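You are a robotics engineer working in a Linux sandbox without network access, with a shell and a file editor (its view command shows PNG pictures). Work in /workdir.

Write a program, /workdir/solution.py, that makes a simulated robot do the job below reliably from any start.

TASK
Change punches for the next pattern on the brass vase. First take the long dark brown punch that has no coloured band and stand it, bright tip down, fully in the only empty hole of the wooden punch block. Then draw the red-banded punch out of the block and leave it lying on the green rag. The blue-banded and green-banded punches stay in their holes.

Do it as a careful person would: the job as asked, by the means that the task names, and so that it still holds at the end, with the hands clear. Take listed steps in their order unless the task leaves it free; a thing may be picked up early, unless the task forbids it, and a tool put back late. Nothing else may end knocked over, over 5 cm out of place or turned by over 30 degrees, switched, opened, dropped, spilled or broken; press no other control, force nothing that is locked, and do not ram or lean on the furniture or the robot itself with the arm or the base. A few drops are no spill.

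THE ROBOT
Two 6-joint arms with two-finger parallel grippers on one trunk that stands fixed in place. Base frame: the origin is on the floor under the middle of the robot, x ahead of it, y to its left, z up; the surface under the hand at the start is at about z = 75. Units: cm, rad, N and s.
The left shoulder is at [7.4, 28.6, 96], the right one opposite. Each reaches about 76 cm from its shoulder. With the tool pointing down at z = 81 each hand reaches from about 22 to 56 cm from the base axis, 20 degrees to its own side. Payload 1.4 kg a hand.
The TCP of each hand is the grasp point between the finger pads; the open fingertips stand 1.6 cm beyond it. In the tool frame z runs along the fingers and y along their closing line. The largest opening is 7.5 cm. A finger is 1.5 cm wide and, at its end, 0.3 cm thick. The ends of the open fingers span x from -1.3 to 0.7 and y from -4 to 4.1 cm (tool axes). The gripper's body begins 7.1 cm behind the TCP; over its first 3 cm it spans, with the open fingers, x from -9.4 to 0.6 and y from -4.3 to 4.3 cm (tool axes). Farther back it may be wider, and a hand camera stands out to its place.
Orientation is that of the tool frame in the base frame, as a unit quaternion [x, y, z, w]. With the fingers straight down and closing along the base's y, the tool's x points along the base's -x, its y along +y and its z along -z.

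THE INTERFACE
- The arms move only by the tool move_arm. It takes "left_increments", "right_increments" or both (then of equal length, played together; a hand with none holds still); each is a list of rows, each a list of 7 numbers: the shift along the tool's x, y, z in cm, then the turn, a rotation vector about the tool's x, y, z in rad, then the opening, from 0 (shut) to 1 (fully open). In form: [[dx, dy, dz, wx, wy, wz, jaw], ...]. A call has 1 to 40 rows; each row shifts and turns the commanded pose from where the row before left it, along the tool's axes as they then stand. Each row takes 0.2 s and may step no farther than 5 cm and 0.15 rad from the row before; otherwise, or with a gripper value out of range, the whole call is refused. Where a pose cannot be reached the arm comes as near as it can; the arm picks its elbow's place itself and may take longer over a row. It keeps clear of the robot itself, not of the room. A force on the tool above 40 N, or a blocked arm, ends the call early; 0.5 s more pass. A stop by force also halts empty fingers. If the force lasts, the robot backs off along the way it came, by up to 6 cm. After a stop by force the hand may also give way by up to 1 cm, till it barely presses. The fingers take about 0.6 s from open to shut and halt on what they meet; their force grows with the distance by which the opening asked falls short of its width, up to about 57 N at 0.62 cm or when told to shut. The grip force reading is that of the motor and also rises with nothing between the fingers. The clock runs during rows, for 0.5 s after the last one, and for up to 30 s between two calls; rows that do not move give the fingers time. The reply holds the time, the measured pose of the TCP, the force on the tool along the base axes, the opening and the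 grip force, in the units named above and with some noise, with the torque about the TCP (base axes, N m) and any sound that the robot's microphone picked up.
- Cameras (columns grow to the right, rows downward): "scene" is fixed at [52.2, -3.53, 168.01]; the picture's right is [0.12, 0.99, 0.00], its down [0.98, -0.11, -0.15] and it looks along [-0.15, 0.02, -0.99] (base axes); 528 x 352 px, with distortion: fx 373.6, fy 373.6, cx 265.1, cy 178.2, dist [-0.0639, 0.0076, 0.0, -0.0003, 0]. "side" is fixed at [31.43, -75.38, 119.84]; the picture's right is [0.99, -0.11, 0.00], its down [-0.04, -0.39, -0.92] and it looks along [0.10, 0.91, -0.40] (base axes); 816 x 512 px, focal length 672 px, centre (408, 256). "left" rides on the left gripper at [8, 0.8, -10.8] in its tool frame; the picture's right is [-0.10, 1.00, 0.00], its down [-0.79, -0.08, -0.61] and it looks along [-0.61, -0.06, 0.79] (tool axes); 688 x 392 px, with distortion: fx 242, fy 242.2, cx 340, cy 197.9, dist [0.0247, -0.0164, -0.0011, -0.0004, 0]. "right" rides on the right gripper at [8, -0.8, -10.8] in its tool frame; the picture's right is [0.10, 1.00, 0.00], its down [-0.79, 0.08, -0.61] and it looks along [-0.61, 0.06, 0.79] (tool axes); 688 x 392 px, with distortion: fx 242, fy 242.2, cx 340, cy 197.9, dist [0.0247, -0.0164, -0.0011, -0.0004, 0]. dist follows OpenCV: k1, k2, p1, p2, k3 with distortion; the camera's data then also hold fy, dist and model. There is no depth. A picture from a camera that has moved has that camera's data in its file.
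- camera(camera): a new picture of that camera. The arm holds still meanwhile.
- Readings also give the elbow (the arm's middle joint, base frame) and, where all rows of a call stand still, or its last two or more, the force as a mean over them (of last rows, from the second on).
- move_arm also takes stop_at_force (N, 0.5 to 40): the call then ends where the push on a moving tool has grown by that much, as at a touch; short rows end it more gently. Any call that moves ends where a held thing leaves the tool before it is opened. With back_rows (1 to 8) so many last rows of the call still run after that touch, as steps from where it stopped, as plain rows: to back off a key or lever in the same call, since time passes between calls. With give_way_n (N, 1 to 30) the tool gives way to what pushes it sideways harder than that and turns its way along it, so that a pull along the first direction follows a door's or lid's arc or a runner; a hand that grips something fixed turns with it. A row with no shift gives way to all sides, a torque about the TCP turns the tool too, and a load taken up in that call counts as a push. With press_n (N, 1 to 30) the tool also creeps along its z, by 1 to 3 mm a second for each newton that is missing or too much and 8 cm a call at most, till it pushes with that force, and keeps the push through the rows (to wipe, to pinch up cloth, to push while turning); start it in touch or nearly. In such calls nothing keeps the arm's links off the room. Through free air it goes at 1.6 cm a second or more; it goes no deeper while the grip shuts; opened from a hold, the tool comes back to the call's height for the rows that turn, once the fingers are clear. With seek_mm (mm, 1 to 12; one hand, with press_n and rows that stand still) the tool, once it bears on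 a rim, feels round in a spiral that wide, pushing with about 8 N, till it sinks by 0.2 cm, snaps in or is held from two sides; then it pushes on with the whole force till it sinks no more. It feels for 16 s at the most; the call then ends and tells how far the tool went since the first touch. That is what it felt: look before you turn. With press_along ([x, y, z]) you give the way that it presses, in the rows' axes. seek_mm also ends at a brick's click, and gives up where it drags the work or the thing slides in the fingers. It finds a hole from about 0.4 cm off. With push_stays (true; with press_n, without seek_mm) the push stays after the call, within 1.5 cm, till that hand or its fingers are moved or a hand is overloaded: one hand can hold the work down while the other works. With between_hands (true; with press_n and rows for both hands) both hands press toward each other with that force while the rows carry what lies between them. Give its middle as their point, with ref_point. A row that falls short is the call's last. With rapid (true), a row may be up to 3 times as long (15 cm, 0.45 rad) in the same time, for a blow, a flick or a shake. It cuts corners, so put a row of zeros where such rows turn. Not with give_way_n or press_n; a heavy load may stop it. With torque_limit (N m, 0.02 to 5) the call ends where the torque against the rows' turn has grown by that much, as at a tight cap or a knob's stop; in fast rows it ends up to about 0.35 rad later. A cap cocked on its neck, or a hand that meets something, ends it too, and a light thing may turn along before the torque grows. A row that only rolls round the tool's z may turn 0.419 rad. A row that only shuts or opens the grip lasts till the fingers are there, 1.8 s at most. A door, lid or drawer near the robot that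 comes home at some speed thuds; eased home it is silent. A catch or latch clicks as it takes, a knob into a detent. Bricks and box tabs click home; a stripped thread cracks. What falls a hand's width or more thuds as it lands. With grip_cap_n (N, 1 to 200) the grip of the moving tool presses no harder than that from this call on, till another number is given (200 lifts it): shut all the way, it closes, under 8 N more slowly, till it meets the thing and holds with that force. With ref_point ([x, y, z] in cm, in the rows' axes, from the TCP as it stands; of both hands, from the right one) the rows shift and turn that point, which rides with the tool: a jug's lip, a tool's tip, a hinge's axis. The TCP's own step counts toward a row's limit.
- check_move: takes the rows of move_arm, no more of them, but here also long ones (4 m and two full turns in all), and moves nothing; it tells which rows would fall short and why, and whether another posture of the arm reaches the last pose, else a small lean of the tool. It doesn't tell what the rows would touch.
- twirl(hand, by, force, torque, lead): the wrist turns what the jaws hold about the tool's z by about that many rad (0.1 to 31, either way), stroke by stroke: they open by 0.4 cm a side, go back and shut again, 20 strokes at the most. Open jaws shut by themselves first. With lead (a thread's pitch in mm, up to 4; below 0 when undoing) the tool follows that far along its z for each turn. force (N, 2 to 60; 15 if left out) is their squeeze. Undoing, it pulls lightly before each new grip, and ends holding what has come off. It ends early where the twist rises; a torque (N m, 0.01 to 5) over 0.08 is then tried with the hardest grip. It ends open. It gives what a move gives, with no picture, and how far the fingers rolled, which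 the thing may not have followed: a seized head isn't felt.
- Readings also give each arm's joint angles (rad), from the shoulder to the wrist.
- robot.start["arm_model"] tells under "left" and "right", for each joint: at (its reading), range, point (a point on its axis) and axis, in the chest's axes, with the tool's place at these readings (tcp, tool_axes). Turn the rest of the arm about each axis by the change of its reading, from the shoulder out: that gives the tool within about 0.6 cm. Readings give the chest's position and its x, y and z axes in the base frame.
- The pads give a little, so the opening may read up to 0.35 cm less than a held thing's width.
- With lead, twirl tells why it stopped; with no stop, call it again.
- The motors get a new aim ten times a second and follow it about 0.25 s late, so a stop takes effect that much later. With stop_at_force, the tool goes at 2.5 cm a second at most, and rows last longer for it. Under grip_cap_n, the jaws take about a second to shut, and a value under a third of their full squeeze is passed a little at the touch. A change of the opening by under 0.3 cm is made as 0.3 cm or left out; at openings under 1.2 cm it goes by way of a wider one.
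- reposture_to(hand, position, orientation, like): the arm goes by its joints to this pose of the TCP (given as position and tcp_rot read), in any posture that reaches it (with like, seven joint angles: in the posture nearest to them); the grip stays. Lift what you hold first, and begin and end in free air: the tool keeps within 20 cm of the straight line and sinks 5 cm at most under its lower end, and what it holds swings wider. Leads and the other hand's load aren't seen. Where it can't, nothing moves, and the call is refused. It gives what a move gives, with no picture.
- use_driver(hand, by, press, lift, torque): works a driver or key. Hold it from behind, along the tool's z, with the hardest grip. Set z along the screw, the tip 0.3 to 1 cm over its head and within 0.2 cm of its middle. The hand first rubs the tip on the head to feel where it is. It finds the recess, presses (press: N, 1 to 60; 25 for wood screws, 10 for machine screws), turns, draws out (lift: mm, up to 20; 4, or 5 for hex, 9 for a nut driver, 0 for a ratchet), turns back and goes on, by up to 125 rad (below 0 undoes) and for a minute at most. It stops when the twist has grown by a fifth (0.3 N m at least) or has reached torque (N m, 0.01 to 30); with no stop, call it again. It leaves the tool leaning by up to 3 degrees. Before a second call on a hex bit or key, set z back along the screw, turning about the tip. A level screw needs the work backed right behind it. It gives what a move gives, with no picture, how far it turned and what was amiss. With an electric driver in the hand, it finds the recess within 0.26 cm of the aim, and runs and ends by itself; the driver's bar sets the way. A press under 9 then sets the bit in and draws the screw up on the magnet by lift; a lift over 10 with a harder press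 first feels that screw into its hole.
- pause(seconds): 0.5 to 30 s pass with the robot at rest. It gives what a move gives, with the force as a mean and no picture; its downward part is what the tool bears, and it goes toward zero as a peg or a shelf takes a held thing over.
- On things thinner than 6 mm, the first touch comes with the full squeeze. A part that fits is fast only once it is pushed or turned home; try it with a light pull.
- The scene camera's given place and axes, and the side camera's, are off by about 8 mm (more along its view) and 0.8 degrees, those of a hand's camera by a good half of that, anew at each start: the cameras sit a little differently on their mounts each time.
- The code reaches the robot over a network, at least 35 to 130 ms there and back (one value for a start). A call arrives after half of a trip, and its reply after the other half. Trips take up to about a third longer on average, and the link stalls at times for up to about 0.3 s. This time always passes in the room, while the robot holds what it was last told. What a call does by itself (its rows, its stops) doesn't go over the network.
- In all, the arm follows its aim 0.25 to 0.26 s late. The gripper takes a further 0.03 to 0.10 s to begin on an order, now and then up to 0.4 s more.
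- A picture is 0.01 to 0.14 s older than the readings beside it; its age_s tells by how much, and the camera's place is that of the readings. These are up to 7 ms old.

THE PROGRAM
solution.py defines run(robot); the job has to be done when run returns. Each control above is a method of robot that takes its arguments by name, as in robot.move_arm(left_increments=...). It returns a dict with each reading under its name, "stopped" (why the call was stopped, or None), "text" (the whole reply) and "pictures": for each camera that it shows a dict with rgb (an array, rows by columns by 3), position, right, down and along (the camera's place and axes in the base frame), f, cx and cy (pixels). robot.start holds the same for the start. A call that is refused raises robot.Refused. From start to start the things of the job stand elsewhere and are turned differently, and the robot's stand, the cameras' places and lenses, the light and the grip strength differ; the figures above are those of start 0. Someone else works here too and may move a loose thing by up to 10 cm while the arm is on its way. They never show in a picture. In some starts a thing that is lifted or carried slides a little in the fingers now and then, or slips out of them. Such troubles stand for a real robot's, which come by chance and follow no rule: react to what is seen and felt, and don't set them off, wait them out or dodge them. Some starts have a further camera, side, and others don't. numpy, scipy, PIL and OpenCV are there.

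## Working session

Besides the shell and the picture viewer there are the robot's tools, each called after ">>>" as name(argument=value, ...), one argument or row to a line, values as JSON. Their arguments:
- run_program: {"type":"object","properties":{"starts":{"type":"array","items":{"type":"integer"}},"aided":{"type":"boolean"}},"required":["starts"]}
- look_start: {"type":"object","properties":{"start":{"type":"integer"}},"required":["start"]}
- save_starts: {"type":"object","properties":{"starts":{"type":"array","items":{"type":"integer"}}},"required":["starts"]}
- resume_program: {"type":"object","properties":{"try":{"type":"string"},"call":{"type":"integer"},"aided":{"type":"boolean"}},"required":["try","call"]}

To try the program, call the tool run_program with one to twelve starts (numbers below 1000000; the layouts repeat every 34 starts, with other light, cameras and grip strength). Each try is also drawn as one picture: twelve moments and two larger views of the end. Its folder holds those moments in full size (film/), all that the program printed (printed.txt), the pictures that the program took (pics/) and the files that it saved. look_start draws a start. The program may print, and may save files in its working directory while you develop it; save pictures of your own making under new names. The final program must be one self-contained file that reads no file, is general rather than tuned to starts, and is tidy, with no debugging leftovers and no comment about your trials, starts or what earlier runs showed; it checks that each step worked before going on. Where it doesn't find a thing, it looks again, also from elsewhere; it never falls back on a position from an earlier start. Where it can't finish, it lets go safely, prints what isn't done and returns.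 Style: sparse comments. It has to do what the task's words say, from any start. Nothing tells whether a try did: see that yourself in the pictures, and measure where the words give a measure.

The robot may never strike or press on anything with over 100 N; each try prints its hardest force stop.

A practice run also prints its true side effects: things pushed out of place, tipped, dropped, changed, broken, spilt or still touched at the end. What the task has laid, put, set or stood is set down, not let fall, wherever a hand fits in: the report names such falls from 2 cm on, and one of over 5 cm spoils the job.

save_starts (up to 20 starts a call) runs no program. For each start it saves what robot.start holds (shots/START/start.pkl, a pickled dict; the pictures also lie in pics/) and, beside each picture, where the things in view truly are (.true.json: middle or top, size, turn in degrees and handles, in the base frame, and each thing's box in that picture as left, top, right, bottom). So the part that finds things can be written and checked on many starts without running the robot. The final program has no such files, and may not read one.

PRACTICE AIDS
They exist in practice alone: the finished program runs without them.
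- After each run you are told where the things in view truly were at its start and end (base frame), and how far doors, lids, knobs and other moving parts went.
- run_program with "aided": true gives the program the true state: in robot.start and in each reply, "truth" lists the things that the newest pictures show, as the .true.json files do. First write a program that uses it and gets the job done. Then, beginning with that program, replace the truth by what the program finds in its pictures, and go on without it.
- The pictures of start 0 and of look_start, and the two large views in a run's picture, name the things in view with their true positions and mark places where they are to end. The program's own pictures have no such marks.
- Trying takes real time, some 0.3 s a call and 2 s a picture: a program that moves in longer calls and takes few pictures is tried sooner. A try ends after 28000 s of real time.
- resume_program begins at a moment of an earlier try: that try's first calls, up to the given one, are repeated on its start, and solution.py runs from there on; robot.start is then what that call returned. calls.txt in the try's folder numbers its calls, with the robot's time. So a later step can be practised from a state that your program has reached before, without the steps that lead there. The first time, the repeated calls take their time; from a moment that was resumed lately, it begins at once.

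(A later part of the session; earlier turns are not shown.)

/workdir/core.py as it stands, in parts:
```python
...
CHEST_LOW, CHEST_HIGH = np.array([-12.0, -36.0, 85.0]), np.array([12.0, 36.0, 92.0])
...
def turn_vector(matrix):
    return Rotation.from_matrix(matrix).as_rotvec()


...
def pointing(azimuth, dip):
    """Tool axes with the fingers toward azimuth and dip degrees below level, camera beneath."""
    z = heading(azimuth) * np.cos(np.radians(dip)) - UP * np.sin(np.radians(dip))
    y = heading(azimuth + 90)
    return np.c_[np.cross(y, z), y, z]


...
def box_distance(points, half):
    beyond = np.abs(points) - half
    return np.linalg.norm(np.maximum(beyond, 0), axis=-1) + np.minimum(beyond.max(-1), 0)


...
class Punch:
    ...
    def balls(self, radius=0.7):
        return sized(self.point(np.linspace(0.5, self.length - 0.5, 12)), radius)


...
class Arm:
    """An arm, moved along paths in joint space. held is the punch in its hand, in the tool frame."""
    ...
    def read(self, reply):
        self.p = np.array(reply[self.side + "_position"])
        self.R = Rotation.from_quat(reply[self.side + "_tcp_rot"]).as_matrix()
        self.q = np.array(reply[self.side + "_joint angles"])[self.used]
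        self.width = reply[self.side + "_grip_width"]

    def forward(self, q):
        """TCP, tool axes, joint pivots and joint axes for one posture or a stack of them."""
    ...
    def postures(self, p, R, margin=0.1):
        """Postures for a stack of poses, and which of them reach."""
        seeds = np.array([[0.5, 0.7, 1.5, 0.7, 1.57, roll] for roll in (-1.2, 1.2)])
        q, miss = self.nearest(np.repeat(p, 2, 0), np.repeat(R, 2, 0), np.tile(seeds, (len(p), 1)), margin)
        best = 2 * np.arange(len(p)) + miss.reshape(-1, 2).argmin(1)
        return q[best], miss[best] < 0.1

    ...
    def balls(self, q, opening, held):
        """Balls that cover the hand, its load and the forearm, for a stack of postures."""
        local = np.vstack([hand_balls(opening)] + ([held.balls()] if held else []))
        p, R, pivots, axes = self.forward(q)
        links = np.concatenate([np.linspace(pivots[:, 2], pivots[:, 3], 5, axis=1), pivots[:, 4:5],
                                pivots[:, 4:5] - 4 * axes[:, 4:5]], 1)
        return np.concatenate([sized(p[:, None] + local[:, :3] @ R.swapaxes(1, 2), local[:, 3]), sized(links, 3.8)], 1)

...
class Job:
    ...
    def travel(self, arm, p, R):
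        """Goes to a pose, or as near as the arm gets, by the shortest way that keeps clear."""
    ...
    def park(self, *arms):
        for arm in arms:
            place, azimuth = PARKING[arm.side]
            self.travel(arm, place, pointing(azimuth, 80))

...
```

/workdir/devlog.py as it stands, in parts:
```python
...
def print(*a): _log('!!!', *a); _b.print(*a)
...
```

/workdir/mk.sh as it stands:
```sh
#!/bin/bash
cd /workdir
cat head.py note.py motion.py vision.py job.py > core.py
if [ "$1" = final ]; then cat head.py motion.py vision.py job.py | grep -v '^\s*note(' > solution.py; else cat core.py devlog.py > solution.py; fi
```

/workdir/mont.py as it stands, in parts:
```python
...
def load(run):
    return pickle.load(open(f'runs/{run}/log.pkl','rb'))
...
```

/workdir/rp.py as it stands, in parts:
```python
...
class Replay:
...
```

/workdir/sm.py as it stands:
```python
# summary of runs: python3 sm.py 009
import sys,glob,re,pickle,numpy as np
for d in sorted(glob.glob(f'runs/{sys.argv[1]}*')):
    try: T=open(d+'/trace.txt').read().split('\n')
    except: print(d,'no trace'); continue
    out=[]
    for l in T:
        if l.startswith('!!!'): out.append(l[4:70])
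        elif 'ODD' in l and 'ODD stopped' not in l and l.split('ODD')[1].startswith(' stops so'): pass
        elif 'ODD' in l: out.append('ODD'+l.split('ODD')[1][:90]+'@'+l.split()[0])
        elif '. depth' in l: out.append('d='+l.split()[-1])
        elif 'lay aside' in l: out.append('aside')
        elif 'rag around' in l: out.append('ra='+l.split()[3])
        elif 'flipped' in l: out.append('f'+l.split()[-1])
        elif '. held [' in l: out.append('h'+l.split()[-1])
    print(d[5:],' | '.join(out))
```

>>> run_program(
  starts=[15,5,9,16,17,18,19,34,35,36,37,38],
  aided=true,
)

```text
start 15: the program ran to its end; ended at 188 s after 116 calls; force stops 0; side effects: none; picture: runs/010_start15/film.png
truly, at the start (base frame, cm): dark chasing punch middle [50.4, -8.6, 75.6], turned 56.0 degrees; fourth punch block hole top [50.0, 5.2, 76.2], turned -90.0 degrees; red-banded punch middle [49.6, 18.3, 81.9], turned 45.0 degrees; green rag middle [66.6, -10.9, 76.0], its own corners [[72.9, -3.8, 75.2], [75.2, -8.6, 75.9], [64.0, -23.7, 75.4], [69.6, -11.1, 77.3]], 52% lying open; blue-banded punch middle [50.0, 13.9, 81.9], turned 88.0 degrees; green-banded punch middle [50.0, 9.7, 81.9], turned 147.0 degrees; wooden punch block middle [50.0, 12.0, 77.7], turned -90.0 degrees; wooden-handled scriber middle [54.6, 33.2, 75.6], turned -87.0 degrees; brown felt dauber middle [64.0, 20.0, 77.1], turned -90.0 degrees
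truly, at the end (base frame, cm): dark chasing punch middle [49.7, 4.6, 82.3], turned 71.0 degrees; fourth punch block hole top [50.0, 5.2, 76.2], turned -90.0 degrees; red-banded punch middle [67.6, -12.0, 75.8], turned 82.0 degrees; green rag middle [66.5, -10.7, 75.7], its own corners [[72.9, -3.6, 75.3], [75.2, -8.7, 75.1], [63.0, -23.5, 75.5], [69.0, -11.1, 76.0]], 54% lying open; wooden-handled scriber middle [54.6, 33.2, 75.6], turned -87.0 degrees; plain brass bowl middle [50.0, 62.0, 78.0], turned -90.0 degrees; blue-banded punch middle [49.9, 13.8, 81.9], turned 88.0 degrees; green-banded punch middle [50.0, 9.7, 81.9], turned 173.0 degrees; wooden punch block middle [49.9, 12.0, 77.7], turned -90.0 degrees
The punches are changed.

start 5: the program ran to its end; ended at 197 s after 116 calls; force stops 0; side effects: none; picture: runs/010_start5/film.png
truly, at the start (base frame, cm): dark chasing punch middle [43.3, -11.5, 75.6], turned -113.0 degrees; fourth punch block hole top [45.0, 0.2, 76.2], turned -90.0 degrees; red-banded punch middle [44.6, 13.3, 81.9], turned 45.0 degrees; green rag middle [61.6, -15.9, 76.0], its own corners [[67.9, -8.8, 75.2], [70.2, -13.6, 75.9], [59.0, -28.7, 75.4], [64.6, -16.1, 77.3]], 52% lying open; blue-banded punch middle [45.0, 8.9, 81.9], turned 88.0 degrees; green-banded punch middle [45.0, 4.7, 81.9], turned 147.0 degrees; wooden punch block middle [45.0, 7.0, 77.7], turned -90.0 degrees; brown felt dauber middle [59.0, 15.0, 77.1], turned -90.0 degrees; wooden-handled scriber middle [49.6, 28.2, 75.6], turned -87.0 degrees
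truly, at the end (base frame, cm): dark chasing punch middle [44.9, -0.4, 82.3], turned 79.0 degrees; fourth punch block hole top [45.0, 0.2, 76.2], turned -90.0 degrees; red-banded punch middle [60.4, -18.2, 75.8], turned 70.0 degrees; green rag middle [61.9, -15.5, 75.7], its own corners [[67.7, -7.7, 75.2], [70.8, -13.0, 75.1], [59.4, -28.6, 75.4], [64.0, -15.0, 76.8]], 56% lying open; plain brass bowl middle [45.0, 57.0, 78.0], turned -90.0 degrees; wooden-handled scriber middle [49.6, 28.2, 75.6], turned -87.0 degrees; blue-banded punch middle [44.9, 8.9, 81.9], turned 88.0 degrees; green-banded punch middle [45.0, 4.7, 81.9], turned 157.0 degrees
The punches are changed.

start 9: the program ran to its end; ended at 164 s after 100 calls; force stops 0; side effects: none; picture: runs/010_start9/film.png
truly, at the start (base frame, cm): dark chasing punch middle [31.5, -4.7, 75.6], turned 179.0 degrees; fourth punch block hole top [40.0, 0.2, 76.2], turned -90.0 degrees; red-banded punch middle [39.6, 13.3, 81.9], turned 45.0 degrees; green rag middle [56.6, -15.9, 76.0], its own corners [[62.9, -8.8, 75.2], [65.2, -13.6, 75.9], [54.0, -28.7, 75.4], [59.6, -16.1, 77.3]], 52% lying open; blue-banded punch middle [40.0, 8.9, 81.9], turned 88.0 degrees; green-banded punch middle [40.0, 4.7, 81.9], turned 147.0 degrees; wooden punch block middle [40.0, 7.0, 77.7], turned -90.0 degrees; brown felt dauber middle [54.0, 15.0, 77.1], turned -90.0 degrees; wooden-handled scriber middle [44.6, 28.2, 75.6], turned -87.0 degrees; dark steel dish middle [66.2, -2.4, 76.1], turned -90.0 degrees
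truly, at the end (base frame, cm): dark chasing punch middle [31.5, -4.7, 75.6], turned 179.0 degrees; fourth punch block hole top [40.0, 0.2, 76.2], turned -90.0 degrees; red-banded punch middle [39.6, 13.3, 81.9], turned 45.0 degrees; green rag middle [56.6, -15.9, 76.0], its own corners [[62.9, -8.8, 75.2], [65.2, -13.6, 75.9], [54.0, -28.7, 75.4], [59.6, -16.1, 77.3]], 52% lying open; plain brass bowl middle [40.0, 57.0, 78.0], turned -90.0 degrees; wooden-handled scriber middle [44.6, 28.2, 75.6], turned -87.0 degrees; blue-banded punch middle [40.0, 8.9, 81.9], turned 88.0 degrees; green-banded punch middle [40.0, 4.7, 81.9], turned 147.0 degrees; wooden punch block middle [40.0, 7.0, 77.7], turned -90.0 degrees
Setback: the fingers missed the dark punch.
Setback: the fingers missed the dark punch.
Setback: the fingers missed the dark punch.
Setback: the fingers missed the dark punch.
Setback: the fingers missed the dark punch.
Setback: the fingers missed the dark punch.
Not done: the dark punch does not stand fully in the block; the red-banded punch does not lie on the rag.

start 16: the program ran to its end; ended at 140 s after 86 calls; force stops 0; side effects: none; picture: runs/010_start16/film.png
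truly, at the start (base frame, cm): dark chasing punch middle [28.4, -14.9, 75.6], turned 146.0 degrees; fourth punch block hole top [40.0, 0.2, 76.2], turned -90.0 degrees; red-banded punch middle [39.6, 13.3, 81.9], turned 45.0 degrees; green rag middle [56.6, -15.9, 76.0], its own corners [[62.9, -8.8, 75.2], [65.2, -13.6, 75.9], [54.0, -28.7, 75.4], [59.6, -16.1, 77.3]], 52% lying open; green-banded punch middle [40.0, 4.7, 81.9], turned 147.0 degrees; blue-banded punch middle [40.0, 8.9, 81.9], turned 88.0 degrees; wooden punch block middle [40.0, 7.0, 77.7], turned -90.0 degrees; brown felt dauber middle [54.0, 15.0, 77.1], turned -90.0 degrees; wooden-handled scriber middle [44.6, 28.2, 75.6], turned -87.0 degrees; dark steel dish middle [66.2, -2.4, 76.1], turned -90.0 degrees
truly, at the end (base frame, cm): dark chasing punch middle [39.8, -0.4, 82.3], turned 75.0 degrees; fourth punch block hole top [40.0, 0.2, 76.2], turned -90.0 degrees; red-banded punch middle [55.7, -16.5, 75.8], turned 79.0 degrees; green rag middle [57.0, -15.8, 75.6], its own corners [[62.6, -8.0, 75.2], [66.2, -13.5, 75.1], [54.3, -28.7, 75.4], [59.4, -16.1, 76.8]], 58% lying open; plain brass bowl middle [40.0, 57.0, 78.0], turned -90.0 degrees; wooden-handled scriber middle [44.6, 28.2, 75.6], turned -87.0 degrees; blue-banded punch middle [39.9, 8.9, 81.9], turned 89.0 degrees; green-banded punch middle [40.0, 4.7, 81.9], turned 160.0 degrees; wooden punch block middle [40.0, 7.0, 77.7], turned -90.0 degrees
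The punches are changed.

start 17: the program ran to its end; ended at 191 s after 120 calls; force stops 0; side effects: none; picture: runs/010_start17/film.png
truly, at the start (base frame, cm): dark chasing punch middle [50.4, -9.2, 75.6], turned 8.0 degrees; fourth punch block hole top [50.0, 0.2, 76.2], turned -90.0 degrees; red-banded punch middle [49.6, 13.3, 81.9], turned 45.0 degrees; green rag middle [66.6, -15.9, 76.0], its own corners [[72.9, -8.8, 75.2], [75.2, -13.6, 75.9], [64.0, -28.7, 75.4], [69.6, -16.1, 77.3]], 52% lying open; blue-banded punch middle [50.0, 8.9, 81.9], turned 88.0 degrees; green-banded punch middle [50.0, 4.7, 81.9], turned 147.0 degrees; wooden punch block middle [50.0, 7.0, 77.7], turned -90.0 degrees; wooden-handled scriber middle [54.6, 28.2, 75.6], turned -87.0 degrees; brown felt dauber middle [64.0, 15.0, 77.1], turned -90.0 degrees
truly, at the end (base frame, cm): dark chasing punch middle [50.0, -0.4, 82.3], turned 77.0 degrees; fourth punch block hole top [50.0, 0.2, 76.2], turned -90.0 degrees; red-banded punch middle [67.5, -17.8, 75.8], turned 68.0 degrees; green rag middle [66.6, -15.6, 75.7], its own corners [[73.0, -8.4, 75.2], [74.7, -12.9, 75.1], [63.5, -28.3, 75.4], [69.7, -15.7, 75.6]], 53% lying open; plain brass bowl middle [50.0, 57.0, 78.0], turned -90.0 degrees; wooden-handled scriber middle [54.6, 28.2, 75.6], turned -87.0 degrees; blue-banded punch middle [49.9, 8.9, 81.9], turned 90.0 degrees
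The punches are changed.

start 18: the program ran to its end; ended at 191 s after 115 calls; force stops 0; side effects: none; picture: runs/010_start18/film.png
truly, at the start (base frame, cm): dark chasing punch middle [35.8, -21.1, 75.6], turned 36.0 degrees; fourth punch block hole top [40.0, -4.8, 76.2], turned -90.0 degrees; red-banded punch middle [39.6, 8.3, 81.9], turned 45.0 degrees; green rag middle [56.6, -20.9, 76.0], its own corners [[62.9, -13.8, 75.2], [65.2, -18.6, 75.9], [54.0, -33.7, 75.4], [59.6, -21.1, 77.3]], 52% lying open; blue-banded punch middle [40.0, 3.9, 81.9], turned 88.0 degrees; green-banded punch middle [40.0, -0.3, 81.9], turned 147.0 degrees; wooden punch block middle [40.0, 2.0, 77.7], turned -90.0 degrees; brown felt dauber middle [54.0, 10.0, 77.1], turned -90.0 degrees; wooden-handled scriber middle [44.6, 23.2, 75.6], turned -87.0 degrees; dark steel dish middle [66.2, -7.4, 76.1], turned -90.0 degrees
truly, at the end (base frame, cm): dark chasing punch middle [39.8, -5.4, 82.3], turned 74.0 degrees; fourth punch block hole top [40.0, -4.8, 76.2], turned -90.0 degrees; red-banded punch middle [57.5, -22.1, 75.8], turned 79.0 degrees; green rag middle [57.2, -20.7, 75.7], its own corners [[62.9, -13.4, 75.3], [65.2, -17.3, 75.1], [55.2, -33.7, 75.4], [59.3, -20.7, 76.7]], 53% lying open; plain brass bowl middle [40.0, 52.0, 78.0], turned -90.0 degrees; wooden-handled scriber middle [44.6, 23.2, 75.6], turned -87.0 degrees; blue-banded punch middle [39.9, 3.9, 81.9], turned 88.0 degrees
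The punches are changed.

start 19: the program ran to its end; ended at 180 s after 113 calls; force stops 0; side effects: none; picture: runs/010_start19/film.png
truly, at the start (base frame, cm): dark chasing punch middle [42.8, -9.2, 75.6], turned -4.0 degrees; fourth punch block hole top [45.0, 0.2, 76.2], turned -90.0 degrees; red-banded punch middle [44.6, 13.3, 81.9], turned 45.0 degrees; green rag middle [61.6, -15.9, 76.0], its own corners [[67.9, -8.8, 75.2], [70.2, -13.6, 75.9], [59.0, -28.7, 75.4], [64.6, -16.1, 77.3]], 52% lying open; blue-banded punch middle [45.0, 8.9, 81.9], turned 88.0 degrees; green-banded punch middle [45.0, 4.7, 81.9], turned 147.0 degrees; wooden punch block middle [45.0, 7.0, 77.7], turned -90.0 degrees; wooden-handled scriber middle [49.6, 28.2, 75.6], turned -87.0 degrees; brown felt dauber middle [59.0, 15.0, 77.1], turned -90.0 degrees
truly, at the end (base frame, cm): dark chasing punch middle [45.1, -0.4, 82.3], turned 81.0 degrees; fourth punch block hole top [45.0, 0.2, 76.2], turned -90.0 degrees; red-banded punch middle [59.9, -16.9, 75.8], turned 83.0 degrees; green rag middle [61.4, -15.9, 75.6], its own corners [[68.0, -8.3, 75.2], [70.3, -14.2, 75.1], [57.1, -28.4, 75.3], [64.0, -17.0, 77.0]], 56% lying open; plain brass bowl middle [45.0, 57.0, 78.0], turned -90.0 degrees; wooden-handled scriber middle [49.6, 28.2, 75.6], turned -87.0 degrees; blue-banded punch middle [44.9, 8.9, 81.9], turned 91.0 degrees; green-banded punch middle [45.0, 4.7, 81.9], turned 138.0 degrees
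The punches are changed.

start 34: the program ran to its end; ended at 145 s after 86 calls; force stops 0; side effects: none; picture: runs/010_start34/film.png
truly, at the start (base frame, cm): dark chasing punch middle [38.5, -20.0, 75.6], turned -128.0 degrees; fourth punch block hole top [45.0, 0.2, 76.2], turned -90.0 degrees; red-banded punch middle [44.6, 13.3, 81.9], turned 45.0 degrees; green rag middle [61.6, -15.9, 76.0], its own corners [[67.9, -8.8, 75.2], [70.2, -13.6, 75.9], [59.0, -28.7, 75.4], [64.6, -16.1, 77.3]], 52% lying open; blue-banded punch middle [45.0, 8.9, 81.9], turned 88.0 degrees; green-banded punch middle [45.0, 4.7, 81.9], turned 147.0 degrees; wooden punch block middle [45.0, 7.0, 77.7], turned -90.0 degrees; wooden-handled scriber middle [49.6, 28.2, 75.6], turned -87.0 degrees; brown felt dauber middle [59.0, 15.0, 77.1], turned -90.0 degrees
truly, at the end (base frame, cm): dark chasing punch middle [45.0, -0.4, 82.3], turned 77.0 degrees; fourth punch block hole top [45.0, 0.2, 76.2], turned -90.0 degrees; red-banded punch middle [61.2, -19.1, 75.7], turned 69.0 degrees; green rag middle [61.9, -15.8, 75.8], its own corners [[67.9, -8.5, 75.2], [70.3, -12.9, 75.9], [59.8, -28.7, 75.4], [64.1, -15.5, 76.9]], 53% lying open; plain brass bowl middle [45.0, 57.0, 78.0], turned -90.0 degrees; wooden-handled scriber middle [49.6, 28.2, 75.6], turned -87.0 degrees; blue-banded punch middle [44.9, 8.9, 81.9], turned 90.0 degrees; green-banded punch middle [45.0, 4.7, 81.9], turned 123.0 degrees; wooden punch block middle [44.9, 7.0, 77.7], turned -90.0 degrees
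The punches are changed.

start 35: the program ran to its end; ended at 145 s after 87 calls; force stops 0; side effects: none; picture: runs/010_start35/film.png
truly, at the start (base frame, cm): dark chasing punch middle [33.2, -13.0, 75.6], turned -27.0 degrees; fourth punch block hole top [40.0, 0.2, 76.2], turned -90.0 degrees; red-banded punch middle [39.6, 13.3, 81.9], turned 45.0 degrees; green rag middle [56.6, -15.9, 76.0], its own corners [[62.9, -8.8, 75.2], [65.2, -13.6, 75.9], [54.0, -28.7, 75.4], [59.6, -16.1, 77.3]], 52% lying open; blue-banded punch middle [40.0, 8.9, 81.9], turned 88.0 degrees; green-banded punch middle [40.0, 4.7, 81.9], turned 147.0 degrees; wooden punch block middle [40.0, 7.0, 77.7], turned -90.0 degrees; brown felt dauber middle [54.0, 15.0, 77.1], turned -90.0 degrees; wooden-handled scriber middle [44.6, 28.2, 75.6], turned -87.0 degrees; dark steel dish middle [66.2, -2.4, 76.1], turned -90.0 degrees
truly, at the end (base frame, cm): dark chasing punch middle [39.9, -0.4, 82.3], turned 75.0 degrees; fourth punch block hole top [40.0, 0.2, 76.2], turned -90.0 degrees; red-banded punch middle [57.8, -16.9, 75.8], turned 83.0 degrees; green rag middle [56.8, -15.8, 75.7], its own corners [[62.9, -8.5, 75.2], [65.2, -13.1, 75.1], [53.8, -28.7, 75.4], [59.5, -15.9, 76.3]], 54% lying open; plain brass bowl middle [40.0, 57.0, 78.0], turned -90.0 degrees; wooden-handled scriber middle [44.6, 28.2, 75.6], turned -87.0 degrees; blue-banded punch middle [39.9, 8.8, 81.9], turned 90.0 degrees; green-banded punch middle [40.0, 4.7, 81.9], turned 155.0 degrees; wooden punch block middle [39.9, 7.0, 77.7], turned -90.0 degrees
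The punches are changed.

start 36: the program ran to its end; ended at 139 s after 84 calls; force stops 0; side effects: none; picture: runs/010_start36/film.png
truly, at the start (base frame, cm): dark chasing punch middle [46.1, -12.8, 75.6], turned 78.0 degrees; fourth punch block hole top [45.0, 0.2, 76.2], turned -90.0 degrees; red-banded punch middle [44.6, 13.3, 81.9], turned 45.0 degrees; green rag middle [61.6, -15.9, 76.0], its own corners [[67.9, -8.8, 75.2], [70.2, -13.6, 75.9], [59.0, -28.7, 75.4], [64.6, -16.1, 77.3]], 52% lying open; green-banded punch middle [45.0, 4.7, 81.9], turned 147.0 degrees; blue-banded punch middle [45.0, 8.9, 81.9], turned 88.0 degrees; wooden punch block middle [45.0, 7.0, 77.7], turned -90.0 degrees; brown felt dauber middle [59.0, 15.0, 77.1], turned -90.0 degrees; wooden-handled scriber middle [49.6, 28.2, 75.6], turned -87.0 degrees
truly, at the end (base frame, cm): dark chasing punch middle [44.8, -0.4, 82.3], turned 73.0 degrees; fourth punch block hole top [45.0, 0.2, 76.2], turned -90.0 degrees; red-banded punch middle [61.8, -16.2, 75.8], turned 76.0 degrees; green rag middle [61.6, -15.8, 75.7], its own corners [[67.8, -8.5, 75.2], [70.0, -13.2, 75.2], [58.7, -28.7, 75.4], [63.5, -15.8, 77.2]], 53% lying open; plain brass bowl middle [45.0, 57.0, 78.0], turned -90.0 degrees; wooden-handled scriber middle [49.6, 28.2, 75.6], turned -87.0 degrees; blue-banded punch middle [45.0, 8.9, 81.9], turned 88.0 degrees
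The punches are changed.

start 37: the program ran to its end; ended at 195 s after 117 calls; force stops 0; side effects: none; picture: runs/010_start37/film.png
truly, at the start (base frame, cm): dark chasing punch middle [37.2, -24.4, 75.6], turned -21.0 degrees; fourth punch block hole top [45.0, 0.2, 76.2], turned -90.0 degrees; red-banded punch middle [44.6, 13.3, 81.9], turned 45.0 degrees; green rag middle [61.6, -15.9, 76.0], its own corners [[67.9, -8.8, 75.2], [70.2, -13.6, 75.9], [59.0, -28.7, 75.4], [64.6, -16.1, 77.3]], 52% lying open; blue-banded punch middle [45.0, 8.9, 81.9], turned 88.0 degrees; green-banded punch middle [45.0, 4.7, 81.9], turned 148.0 degrees; wooden punch block middle [45.0, 7.0, 77.7], turned -90.0 degrees; brown felt dauber middle [59.0, 15.0, 77.1], turned -90.0 degrees; wooden-handled scriber middle [49.6, 28.2, 75.6], turned -87.0 degrees
truly, at the end (base frame, cm): dark chasing punch middle [45.0, -0.4, 82.3], turned 75.0 degrees; fourth punch block hole top [45.0, 0.3, 76.2], turned -90.0 degrees; red-banded punch middle [63.3, -16.9, 75.8], turned 66.0 degrees; green rag middle [61.9, -15.8, 75.7], its own corners [[67.9, -8.4, 75.2], [69.9, -12.7, 75.6], [59.5, -28.8, 75.4], [64.9, -15.8, 75.3]], 53% lying open; plain brass bowl middle [45.0, 57.0, 78.0], turned -90.0 degrees; wooden-handled scriber middle [49.6, 28.2, 75.6], turned -87.0 degrees; blue-banded punch middle [44.9, 8.9, 81.9], turned 87.0 degrees; green-banded punch middle [45.0, 4.8, 81.9], turned 152.0 degrees; wooden punch block middle [45.0, 7.0, 77.7], turned -90.0 degrees
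The punches are changed.

start 38: the program ran to its end; ended at 158 s after 92 calls; force stops 0; side effects: none; picture: runs/010_start38/film.png
truly, at the start (base frame, cm): dark chasing punch middle [39.3, -0.9, 75.6], turned -42.0 degrees; fourth punch block hole top [50.0, 5.2, 76.2], turned -90.0 degrees; red-banded punch middle [49.6, 18.3, 81.9], turned 45.0 degrees; green rag middle [66.6, -10.9, 76.0], its own corners [[72.9, -3.8, 75.2], [75.2, -8.6, 75.9], [64.0, -23.7, 75.4], [69.6, -11.1, 77.3]], 52% lying open; blue-banded punch middle [50.0, 13.9, 81.9], turned 88.0 degrees; green-banded punch middle [50.0, 9.7, 81.9], turned 147.0 degrees; wooden punch block middle [50.0, 12.0, 77.7], turned -90.0 degrees; wooden-handled scriber middle [54.6, 33.2, 75.6], turned -87.0 degrees; brown felt dauber middle [64.0, 20.0, 77.1], turned -90.0 degrees
truly, at the end (base frame, cm): dark chasing punch middle [50.0, 4.6, 82.3], turned 81.0 degrees; fourth punch block hole top [50.0, 5.2, 76.2], turned -90.0 degrees; red-banded punch middle [67.4, -12.6, 75.8], turned 83.0 degrees; green rag middle [66.5, -10.5, 75.7], its own corners [[73.0, -3.5, 75.2], [74.8, -7.8, 75.7], [63.5, -23.3, 75.4], [69.3, -10.7, 76.1]], 52% lying open; wooden-handled scriber middle [54.6, 33.2, 75.6], turned -87.0 degrees; plain brass bowl middle [50.0, 62.0, 78.0], turned -90.0 degrees; blue-banded punch middle [49.9, 13.8, 81.9], turned 88.0 degrees; green-banded punch middle [50.0, 9.7, 81.9], turned 158.0 degrees; wooden punch block middle [50.0, 12.0, 77.7], turned -90.0 degrees
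The punches are changed.
```

```bash
cd /workdir; python3 sm.py 010 | cut -c1-200; grep -v "route\|hole\|block" runs/010_start9/trace.txt | cut -c1-150 | sed -n 3,26p
```

```text
010_start15 aside | h1.00 | f0.69 | h0.94 | f0.77 | d=4.36 | ra=1.00 | ra=1.00 | The punches are changed.
010_start16 h1.00 | f0.73 | h0.92 | f0.75 | d=4.24 | ra=1.00 | ra=1.00 | The punches are changed.
010_start17 aside | h1.00 | f0.68 | h0.96 | f0.67 | d=4.31 | ra=1.00 | ra=1.00 | The punches are changed.
010_start18 aside | h0.98 | f0.71 | h0.96 | f0.77 | d=4.36 | ra=1.00 | ra=1.00 | The punches are changed.
010_start19 aside | h0.98 | f0.75 | h0.98 | f0.81 | d=4.26 | ra=1.00 | ra=1.00 | The punches are changed.
010_start34 h0.98 | f0.70 | h0.92 | f0.67 | d=4.34 | ra=1.00 | ra=1.00 | The punches are changed.
010_start35 h1.00 | f0.75 | h0.96 | f0.73 | d=4.39 | ra=1.00 | ra=1.00 | The punches are changed.
010_start36 h1.00 | f0.72 | h0.94 | f0.71 | d=4.28 | ra=1.00 | ra=0.99 | The punches are changed.
010_start37 aside | h1.00 | f0.59 | h0.92 | f0.67 | d=4.28 | ra=1.00 | ra=0.97 | The punches are changed.
010_start38 h1.00 | f0.73 | h0.94 | f0.67 | h0.94 | f0.73 | d=4.32 | ra=1.00 | ra=1.00 | The punches are changed.
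010_start5 aside | h1.00 | f0.73 | h0.98 | f0.77 | d=4.26 | ra=1.00 | ra=1.00 | The punches are changed.
010_start9 ODD right hand out of reach, approached as far as the arm can: row 7 (row 7: the arm would me@#8 | ODD right hand out of reach, approached as far as the arm can: row 1 (row 1: the arm would
      . located [31.22 -4.07 75.6 ] 178.89
      . grasp Grasp(flip=180, lean=-24, along=5.5, opening=3.8) 2.52
   #6 r travel<pick n=7 t=15.9 [26.67, -3.81, 84.53] F[-0.7, 0.9, 2.3] w=3.81
   #7 camera right pick dark[31.5, -4.7, 75.6] 179 0 red-[39.6, 13.3, 81.9] 45 95 wood[40.0, 7.0, 77.7] -90 0
      . bar 0.37 [32.82 -2.82 75.6 ] [0.15 0.05] False
      . fits [ 1.   -0.37  0.75  0.31]
      . close look [32.12 -3.14 75.6 ] -178.43
      . grasp Grasp(flip=180, lean=-24, along=4.2, opening=3.8) 2.42
   #8 r nudge<servo<pick n=7 t=18.4 [29.07, -3.54, 79.53] F[-2.6, -1.8, 2.1] w=3.81 ODD right hand out of reach, approached as far as the arm can: row
   #9 r nudge<servo<pick n=1 t=19.2 [29.69, -3.25, 79.5] F[-3.9, -3.7, -0.2] w=3.81
   #10 camera right pick dark[31.5, -4.7, 75.6] 179 0 red-[39.6, 13.3, 81.9] 45 95 wood[40.0, 7.0, 77.7] -90 0
      . low look [32.   -3.38 75.81] -178.43 0.98
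   #11 r nudge<servo<pick n=2 t=20.2 [29.74, -3.19, 79.43] F[-1.5, -0.6, 1.0] w=3.81 ODD right hand out of reach, approached as far as the arm can: ro
   #12 r nudge<servo<pick n=1 t=21.0 [29.74, -3.19, 79.43] F[-2.3, -1.7, 1.5] w=3.81 ODD right hand out of reach, approached as far as the arm can: ro
   #13 r nudge<sink<pick n=2 t=21.9 [29.74, -3.19, 79.43] F[-1.8, -1.8, 0.9] w=3.81 ODD right hand out of reach, approached as far as the arm can: row
   #14 r nudge<sink<pick n=2 t=22.7 [29.74, -3.19, 79.43] F[-1.9, -2.0, 1.7] w=3.81 ODD right hand out of reach, approached as far as the arm can: row
   #15 r relax<sink<pick n=2 t=23.7 [30.37, -2.22, 82.2] F[-0.3, -0.2, -3.3] w=3.81
   #16 r set_opening<grip<pick n=1 t=24.7 [30.27, -2.15, 82.23] F[-1.9, 0.1, -2.8] w=0.0
   #17 r set_opening<grip<pick n=1 t=25.9 [30.27, -2.15, 82.26] F[-0.6, -0.6, -2.7] w=3.81
!!! Setback: the fingers missed the dark punch.
      . bar 0.44 [31.5 -4.  75.6] [0.13 0.07] False
      . fits [0.98 0.25 0.94 0.15]
      . located [30.99 -4.06 75.6 ] 178.87
      . grasp Grasp(flip=180, lean=-24, along=5.5, opening=3.8) 2.50
```

```bash
cd /workdir && python3 - <<'E'
from rp import *
r=Replay('010_start9')
for i in (8,9,11,13,15):
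    c=r.L[i-1][2]; print(i,[l for l in c['text'].split('\n') if 'reach' in l], c['right_joint angles'],c['right_elbow'],c['stopped'], Rotation.from_quat(c['right_tcp_rot']).as_matrix().T.round(2).tolist())
a=r.J.right; a.read(r.L[10][2]); p,R,piv,ax=a.forward(a.q); print(piv)
B=a.balls(a.q[None],3.8,None)[0]; g=box_distance(B[:,:3]-(CHEST_LOW+CHEST_HIGH)/2,(CHEST_HIGH-CHEST_LOW)/2)-B[:,3]; k=np.argsort(g)[:4]; print(B[k],g[k])
print(list(r.start.keys())); print(r.start['arm_model'].keys())
E
ls runs/010_start9/film | head -20
```

```text
8 ["right hand out of reach, approached as far as the arm can: row 7 (row 7: the arm would meet the robot's body; short by 0.7 cm and 0.0 rad)"] [0.916, 0.414, 0.0, 2.108, 0.363, 1.899, 0.853] [13.7, -20.0, 120.2] None [[-0.92, -0.02, -0.4], [-0.02, 1.0, -0.01], [0.4, -0.01, -0.92]]
9 [] [0.902, 0.424, 0.0, 2.098, 0.346, 1.883, 0.831] [13.99, -19.89, 120.09] None [[-0.92, -0.03, -0.4], [-0.03, 1.0, 0.0], [0.4, 0.01, -0.92]]
11 ["right hand out of reach, approached as far as the arm can: row 1 (row 1: the arm would meet the robot's body; short by 0.4 cm and 0.0 rad)"] [0.904, 0.426, 0.0, 2.098, 0.342, 1.883, 0.831] [14.0, -19.9, 120.0] None [[-0.91, -0.03, -0.4], [-0.03, 1.0, 0.0], [0.4, 0.01, -0.92]]
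13 ["right hand out of reach, approached as far as the arm can: row 1 (row 1: the arm would meet the robot's body; short by 0.3 cm and 0.0 rad)"] [0.904, 0.426, 0.0, 2.098, 0.342, 1.883, 0.831] [14.0, -19.9, 120.0] None [[-0.91, -0.03, -0.4], [-0.03, 1.0, 0.0], [0.4, 0.01, -0.92]]
15 [] [0.899, 0.403, 0.0, 1.991, 0.482, 1.868, 0.824] [13.7, -20.3, 120.3] None [[-0.92, -0.03, -0.39], [-0.03, 1.0, 0.0], [0.39, 0.01, -0.92]]
[[  5.99 -29.99  91.9 ]
 [  7.23 -28.41  95.99]
 [ 13.98 -19.84 120.03]
 [ 25.78  -4.85 103.54]
 [ 29.38  -0.29  97.49]
 [ 28.45  -3.23  93.19]]
[[16.87 -3.56 87.45  2.4 ]
 [19.04 -3.5  88.73  1.2 ]
 [20.87 -3.44 89.53  1.2 ]
 [22.7  -3.39 90.34  1.2 ]] [2.47 5.84 7.67 9.5 ]
['stopped', 'text', 't', 'left_position', 'left_tcp_rot', 'left_force', 'left_ft_torque', 'left_grip_width', 'left_grasp_force', 'left_joint angles', 'left_elbow', 'right_position', 'right_tcp_rot', 'right_force', 'right_ft_torque', 'right_grip_width', 'right_grasp_force', 'right_joint angles', 'right_elbow', 'chest position', 'chest axes', 'truth', 'pictures', 'arm_model']
dict_keys(['left', 'right'])
00_0s.png
01_13s.png
02_24s.png
03_37s.png
04_55s.png
05_67s.png
06_79s.png
07_92s.png
08_105s.png
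09_125s.png
10_142s.png
11_164s.png
```

View /workdir/runs/010_start9/film.png

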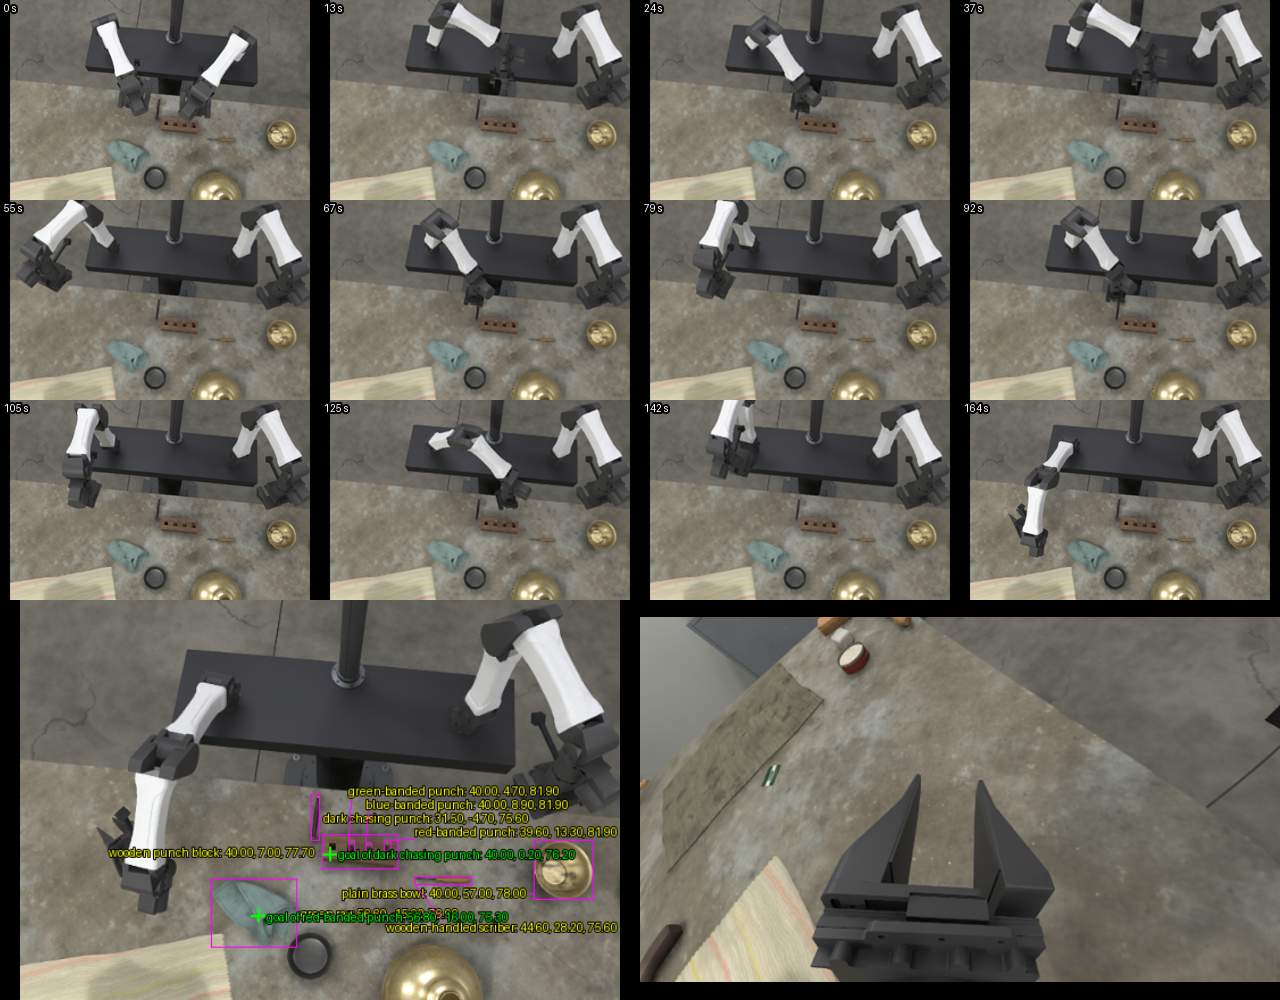

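```bash
cd /workdir && cat > probe.py <<'E'
import re,pickle
def run(robot):
    J=Job(robot); a=J.right; J.park(J.right,J.left); out=[]
    J.travel(a,np.array([40,-8,90.]),pointing(0,80))
    for az,dip,y,z in [(0,d,y,z) for d in (114,102,90,70,45,20) for y,z in((-4,77),(-4,84),(-18,77),(-4,92),(-4,99))]+[(az,d,-8,z) for az in(-90,-45,45,90,135) for d in(110,90,66,30) for z in (77,86)]:
        R=pointing(az,dip); p=np.array([44,y,z],float)
        rows=[np.r_[a.R.T@(p-a.p),turn_vector(a.R.T@R),1].tolist()]+[np.r_[R.T@[-.75,0,0],0,0,0,1].tolist()]*39
        t=robot.check_move(right_increments=rows)['text']
        out.append((az,dip,y,z,t))
    pickle.dump((robot.start,out),open('probe.pkl','wb'))
E
cat core.py probe.py > solution.py
```

```text
(no output)
```

>>> run_program(
  starts=[9],
  aided=true,
)

```text
start 9: the program ran to its end; ended at 19 s after 73 calls; force stops 0; side effects: none; picture: runs/011_start9/film.png
truly, at the start (base frame, cm): dark chasing punch middle [31.5, -4.7, 75.6], turned 179.0 degrees; fourth punch block hole top [40.0, 0.2, 76.2], turned -90.0 degrees; red-banded punch middle [39.6, 13.3, 81.9], turned 45.0 degrees; green rag middle [56.6, -15.9, 76.0], its own corners [[62.9, -8.8, 75.2], [65.2, -13.6, 75.9], [54.0, -28.7, 75.4], [59.6, -16.1, 77.3]], 52% lying open; blue-banded punch middle [40.0, 8.9, 81.9], turned 88.0 degrees; green-banded punch middle [40.0, 4.7, 81.9], turned 147.0 degrees; wooden punch block middle [40.0, 7.0, 77.7], turned -90.0 degrees; brown felt dauber middle [54.0, 15.0, 77.1], turned -90.0 degrees; wooden-handled scriber middle [44.6, 28.2, 75.6], turned -87.0 degrees; dark steel dish middle [66.2, -2.4, 76.1], turned -90.0 degrees
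truly, at the end (base frame, cm): dark chasing punch middle [31.5, -4.7, 75.6], turned 179.0 degrees; fourth punch block hole top [40.0, 0.2, 76.2], turned -90.0 degrees; red-banded punch middle [39.6, 13.3, 81.9], turned 45.0 degrees; green rag middle [56.6, -15.9, 76.0], its own corners [[62.9, -8.8, 75.2], [65.2, -13.6, 75.9], [54.0, -28.7, 75.4], [59.6, -16.1, 77.3]], 52% lying open; green-banded punch middle [40.0, 4.7, 81.9], turned 147.0 degrees; blue-banded punch middle [40.0, 8.9, 81.9], turned 88.0 degrees; wooden punch block middle [40.0, 7.0, 77.7], turned -90.0 degrees; brown felt dauber middle [54.0, 15.0, 77.1], turned -90.0 degrees; dark steel dish middle [66.2, -2.4, 76.1], turned -90.0 degrees; plain brass bowl middle [40.0, 57.0, 78.0], turned -90.0 degrees; wooden-handled scriber middle [44.6, 28.2, 75.6], turned -87.0 degrees
      . route 1 5.01
      . route 1 5.06
      . route 1 0.0
```

```bash
cd /workdir && ./mk.sh && cat > t9.py <<'E'
from core import *
import pickle,re
np.set_printoptions(precision=1,suppress=True,linewidth=200)
st,out=pickle.load(open('runs/011_start9/probe.pkl','rb'))
class Rb: start=st
a=Arm(Rb,'right'); print(out[0][4][:500])
for az,dip,y,z,t in out:
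    m=re.search(r"rows? (\d+)[^()]*?: the arm would meet the robot's body",t)
    if not m: continue
    k=int(m.group(1)); p=np.array([44-.75*(k-1.5),y,z]); R=pointing(az,dip); q,ok=a.postures(p[None],R[None],0.01)
    B=a.balls(q,3.8,None)[0]; g=box_distance(B[:,:3]-(CHEST_LOW+CHEST_HIGH)/2,(CHEST_HIGH-CHEST_LOW)/2)-B[:,3]; j=g.argmin()
    print(az,dip,p,k,ok[0],'gap %.1f'%g[j],B[j])
E
python3 t9.py
```

```text
right hand would fall short: row 1, 2, 3, 4, 5, 6, 7, 8, 39, 40 (row 1: joint 4 at its end (1 is at the shoulder); short by 4.5 cm and 0.175 rad; no clear posture reaches the last pose from here; it does with the tool turned by [0.0, 0.524, 0.0] rad about the base axes)
0 102 [ 15.9 -18.   77. ] 39 True gap -3.4 [ 10.2 -18.   91.    2.4]
0 90 [16.6 -4.  77. ] 38 True gap -4.9 [ 8.1 -4.  89.5  2.4]
0 90 [16.6 -4.  84. ] 38 True gap 2.1 [ 8.1 -4.  96.5  2.4]
0 90 [ 16.6 -18.   77. ] 38 True gap -4.9 [  8.1 -18.   89.5   2.4]
0 70 [30.1 -4.  77. ] 20 True gap 3.5 [17.9 -4.  85.8  2.4]
0 70 [17.4 -4.  84. ] 37 True gap -1.6 [ 5.1 -4.  92.8  2.4]
0 70 [ 30.1 -18.   77. ] 20 True gap 3.5 [ 17.9 -18.   85.8   2.4]
0 45 [31.6 -4.  77. ] 18 True gap 4.6 [16.8 -4.  79.8  2.4]
0 45 [32.4 -4.  84. ] 17 True gap 3.1 [17.5 -4.  86.8  2.4]
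0 45 [ 31.6 -18.   77. ] 18 True gap 4.6 [ 16.8 -18.   79.8   2.4]
0 20 [33.9 -4.  77. ] 15 True gap 1.2 [17.  -9.2 91.4  3.8]
0 20 [31.6 -4.  84. ] 18 True gap 2.3 [17.2 -4.  93.9  3.2]
0 20 [18.1 -4.  92. ] 36 True gap -5.7 [ 3.5 -4.  88.3  2.4]
0 20 [17.4 -4.  99. ] 37 True gap 0.9 [ 2.7 -4.  95.3  2.4]
-45 110 [19.6 -8.  77. ] 34 True gap 2.6 [17.  -5.4 91.7  2.4]
-45 110 [19.6 -8.  86. ] 34 True gap 5.4 [17.5 -8.7 84.9  0.1]
-45 90 [21.1 -8.  77. ] 32 True gap 0.7 [15.1 -2.  89.5  2.4]
-45 90 [19.6 -8.  86. ] 34 True gap 4.1 [ 17.7 -11.   93.5   1.8]
-45 66 [27.1 -8.  77. ] 24 True gap 3.6 [18.   1.1 85.   2.4]
-45 66 [19.6 -8.  86. ] 34 True gap -0.4 [10.5  1.1 94.   2.4]
45 90 [21.1 -8.  77. ] 32 True gap 0.7 [ 15.1 -14.   89.5   2.4]
45 90 [19.6 -8.  86. ] 34 True gap 4.1 [17.7 -5.  93.5  1.8]
45 66 [26.4 -8.  77. ] 25 True gap 2.9 [ 17.3 -17.1  85.    2.4]
45 66 [19.6 -8.  86. ] 34 True gap -0.4 [ 10.5 -17.1  94.    2.4]
45 30 [27.9 -8.  86. ] 23 True gap 2.8 [ 17.2 -18.7  84.9   2.4]
90 110 [22.6 -8.  77. ] 30 True gap 5.4 [19.1 -4.7 83.8  1.8]
90 110 [20.4 -8.  86. ] 33 True gap 3.1 [16.9 -2.3 91.9  1.8]
90 90 [22.6 -8.  77. ] 30 True gap 5.3 [19.1  0.3 84.5  1.8]
90 90 [20.4 -8.  86. ] 33 True gap 3.3 [16.9 -7.2 93.5  1.8]
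90 66 [22.6 -8.  77. ] 30 True gap 5.3 [19.1 -8.  85.2  1.8]
90 66 [20.4 -8.  86. ] 33 True gap 3.2 [ 16.9 -10.3  93.2   1.8]
90 30 [22.6 -8.  77. ] 30 True gap 3.2 [ 18.4 -22.7  94.7   3.8]
90 30 [20.4 -8.  86. ] 33 True gap 3.1 [ 16.9 -14.1  90.4   1.8]
135 110 [27.9 -8.  77. ] 23 True gap 5.4 [18.1 -3.1 81.2  1.8]
135 110 [21.9 -8.  86. ] 31 True gap -1.7 [12.1 -3.1 90.2  1.8]
135 90 [27.1 -8.  77. ] 24 True gap 5.0 [18.8 -4.6 84.5  1.8]
135 90 [20.4 -8.  86. ] 33 True gap -0.9 [12.1 -3.9 90.6  1. ]
135 66 [24.9 -8.  77. ] 27 True gap 5.4 [19.2 -7.3 87.2  1.8]
135 66 [19.6 -8.  86. ] 34 True gap 1.1 [13.2 -5.8 93.8  1. ]
```

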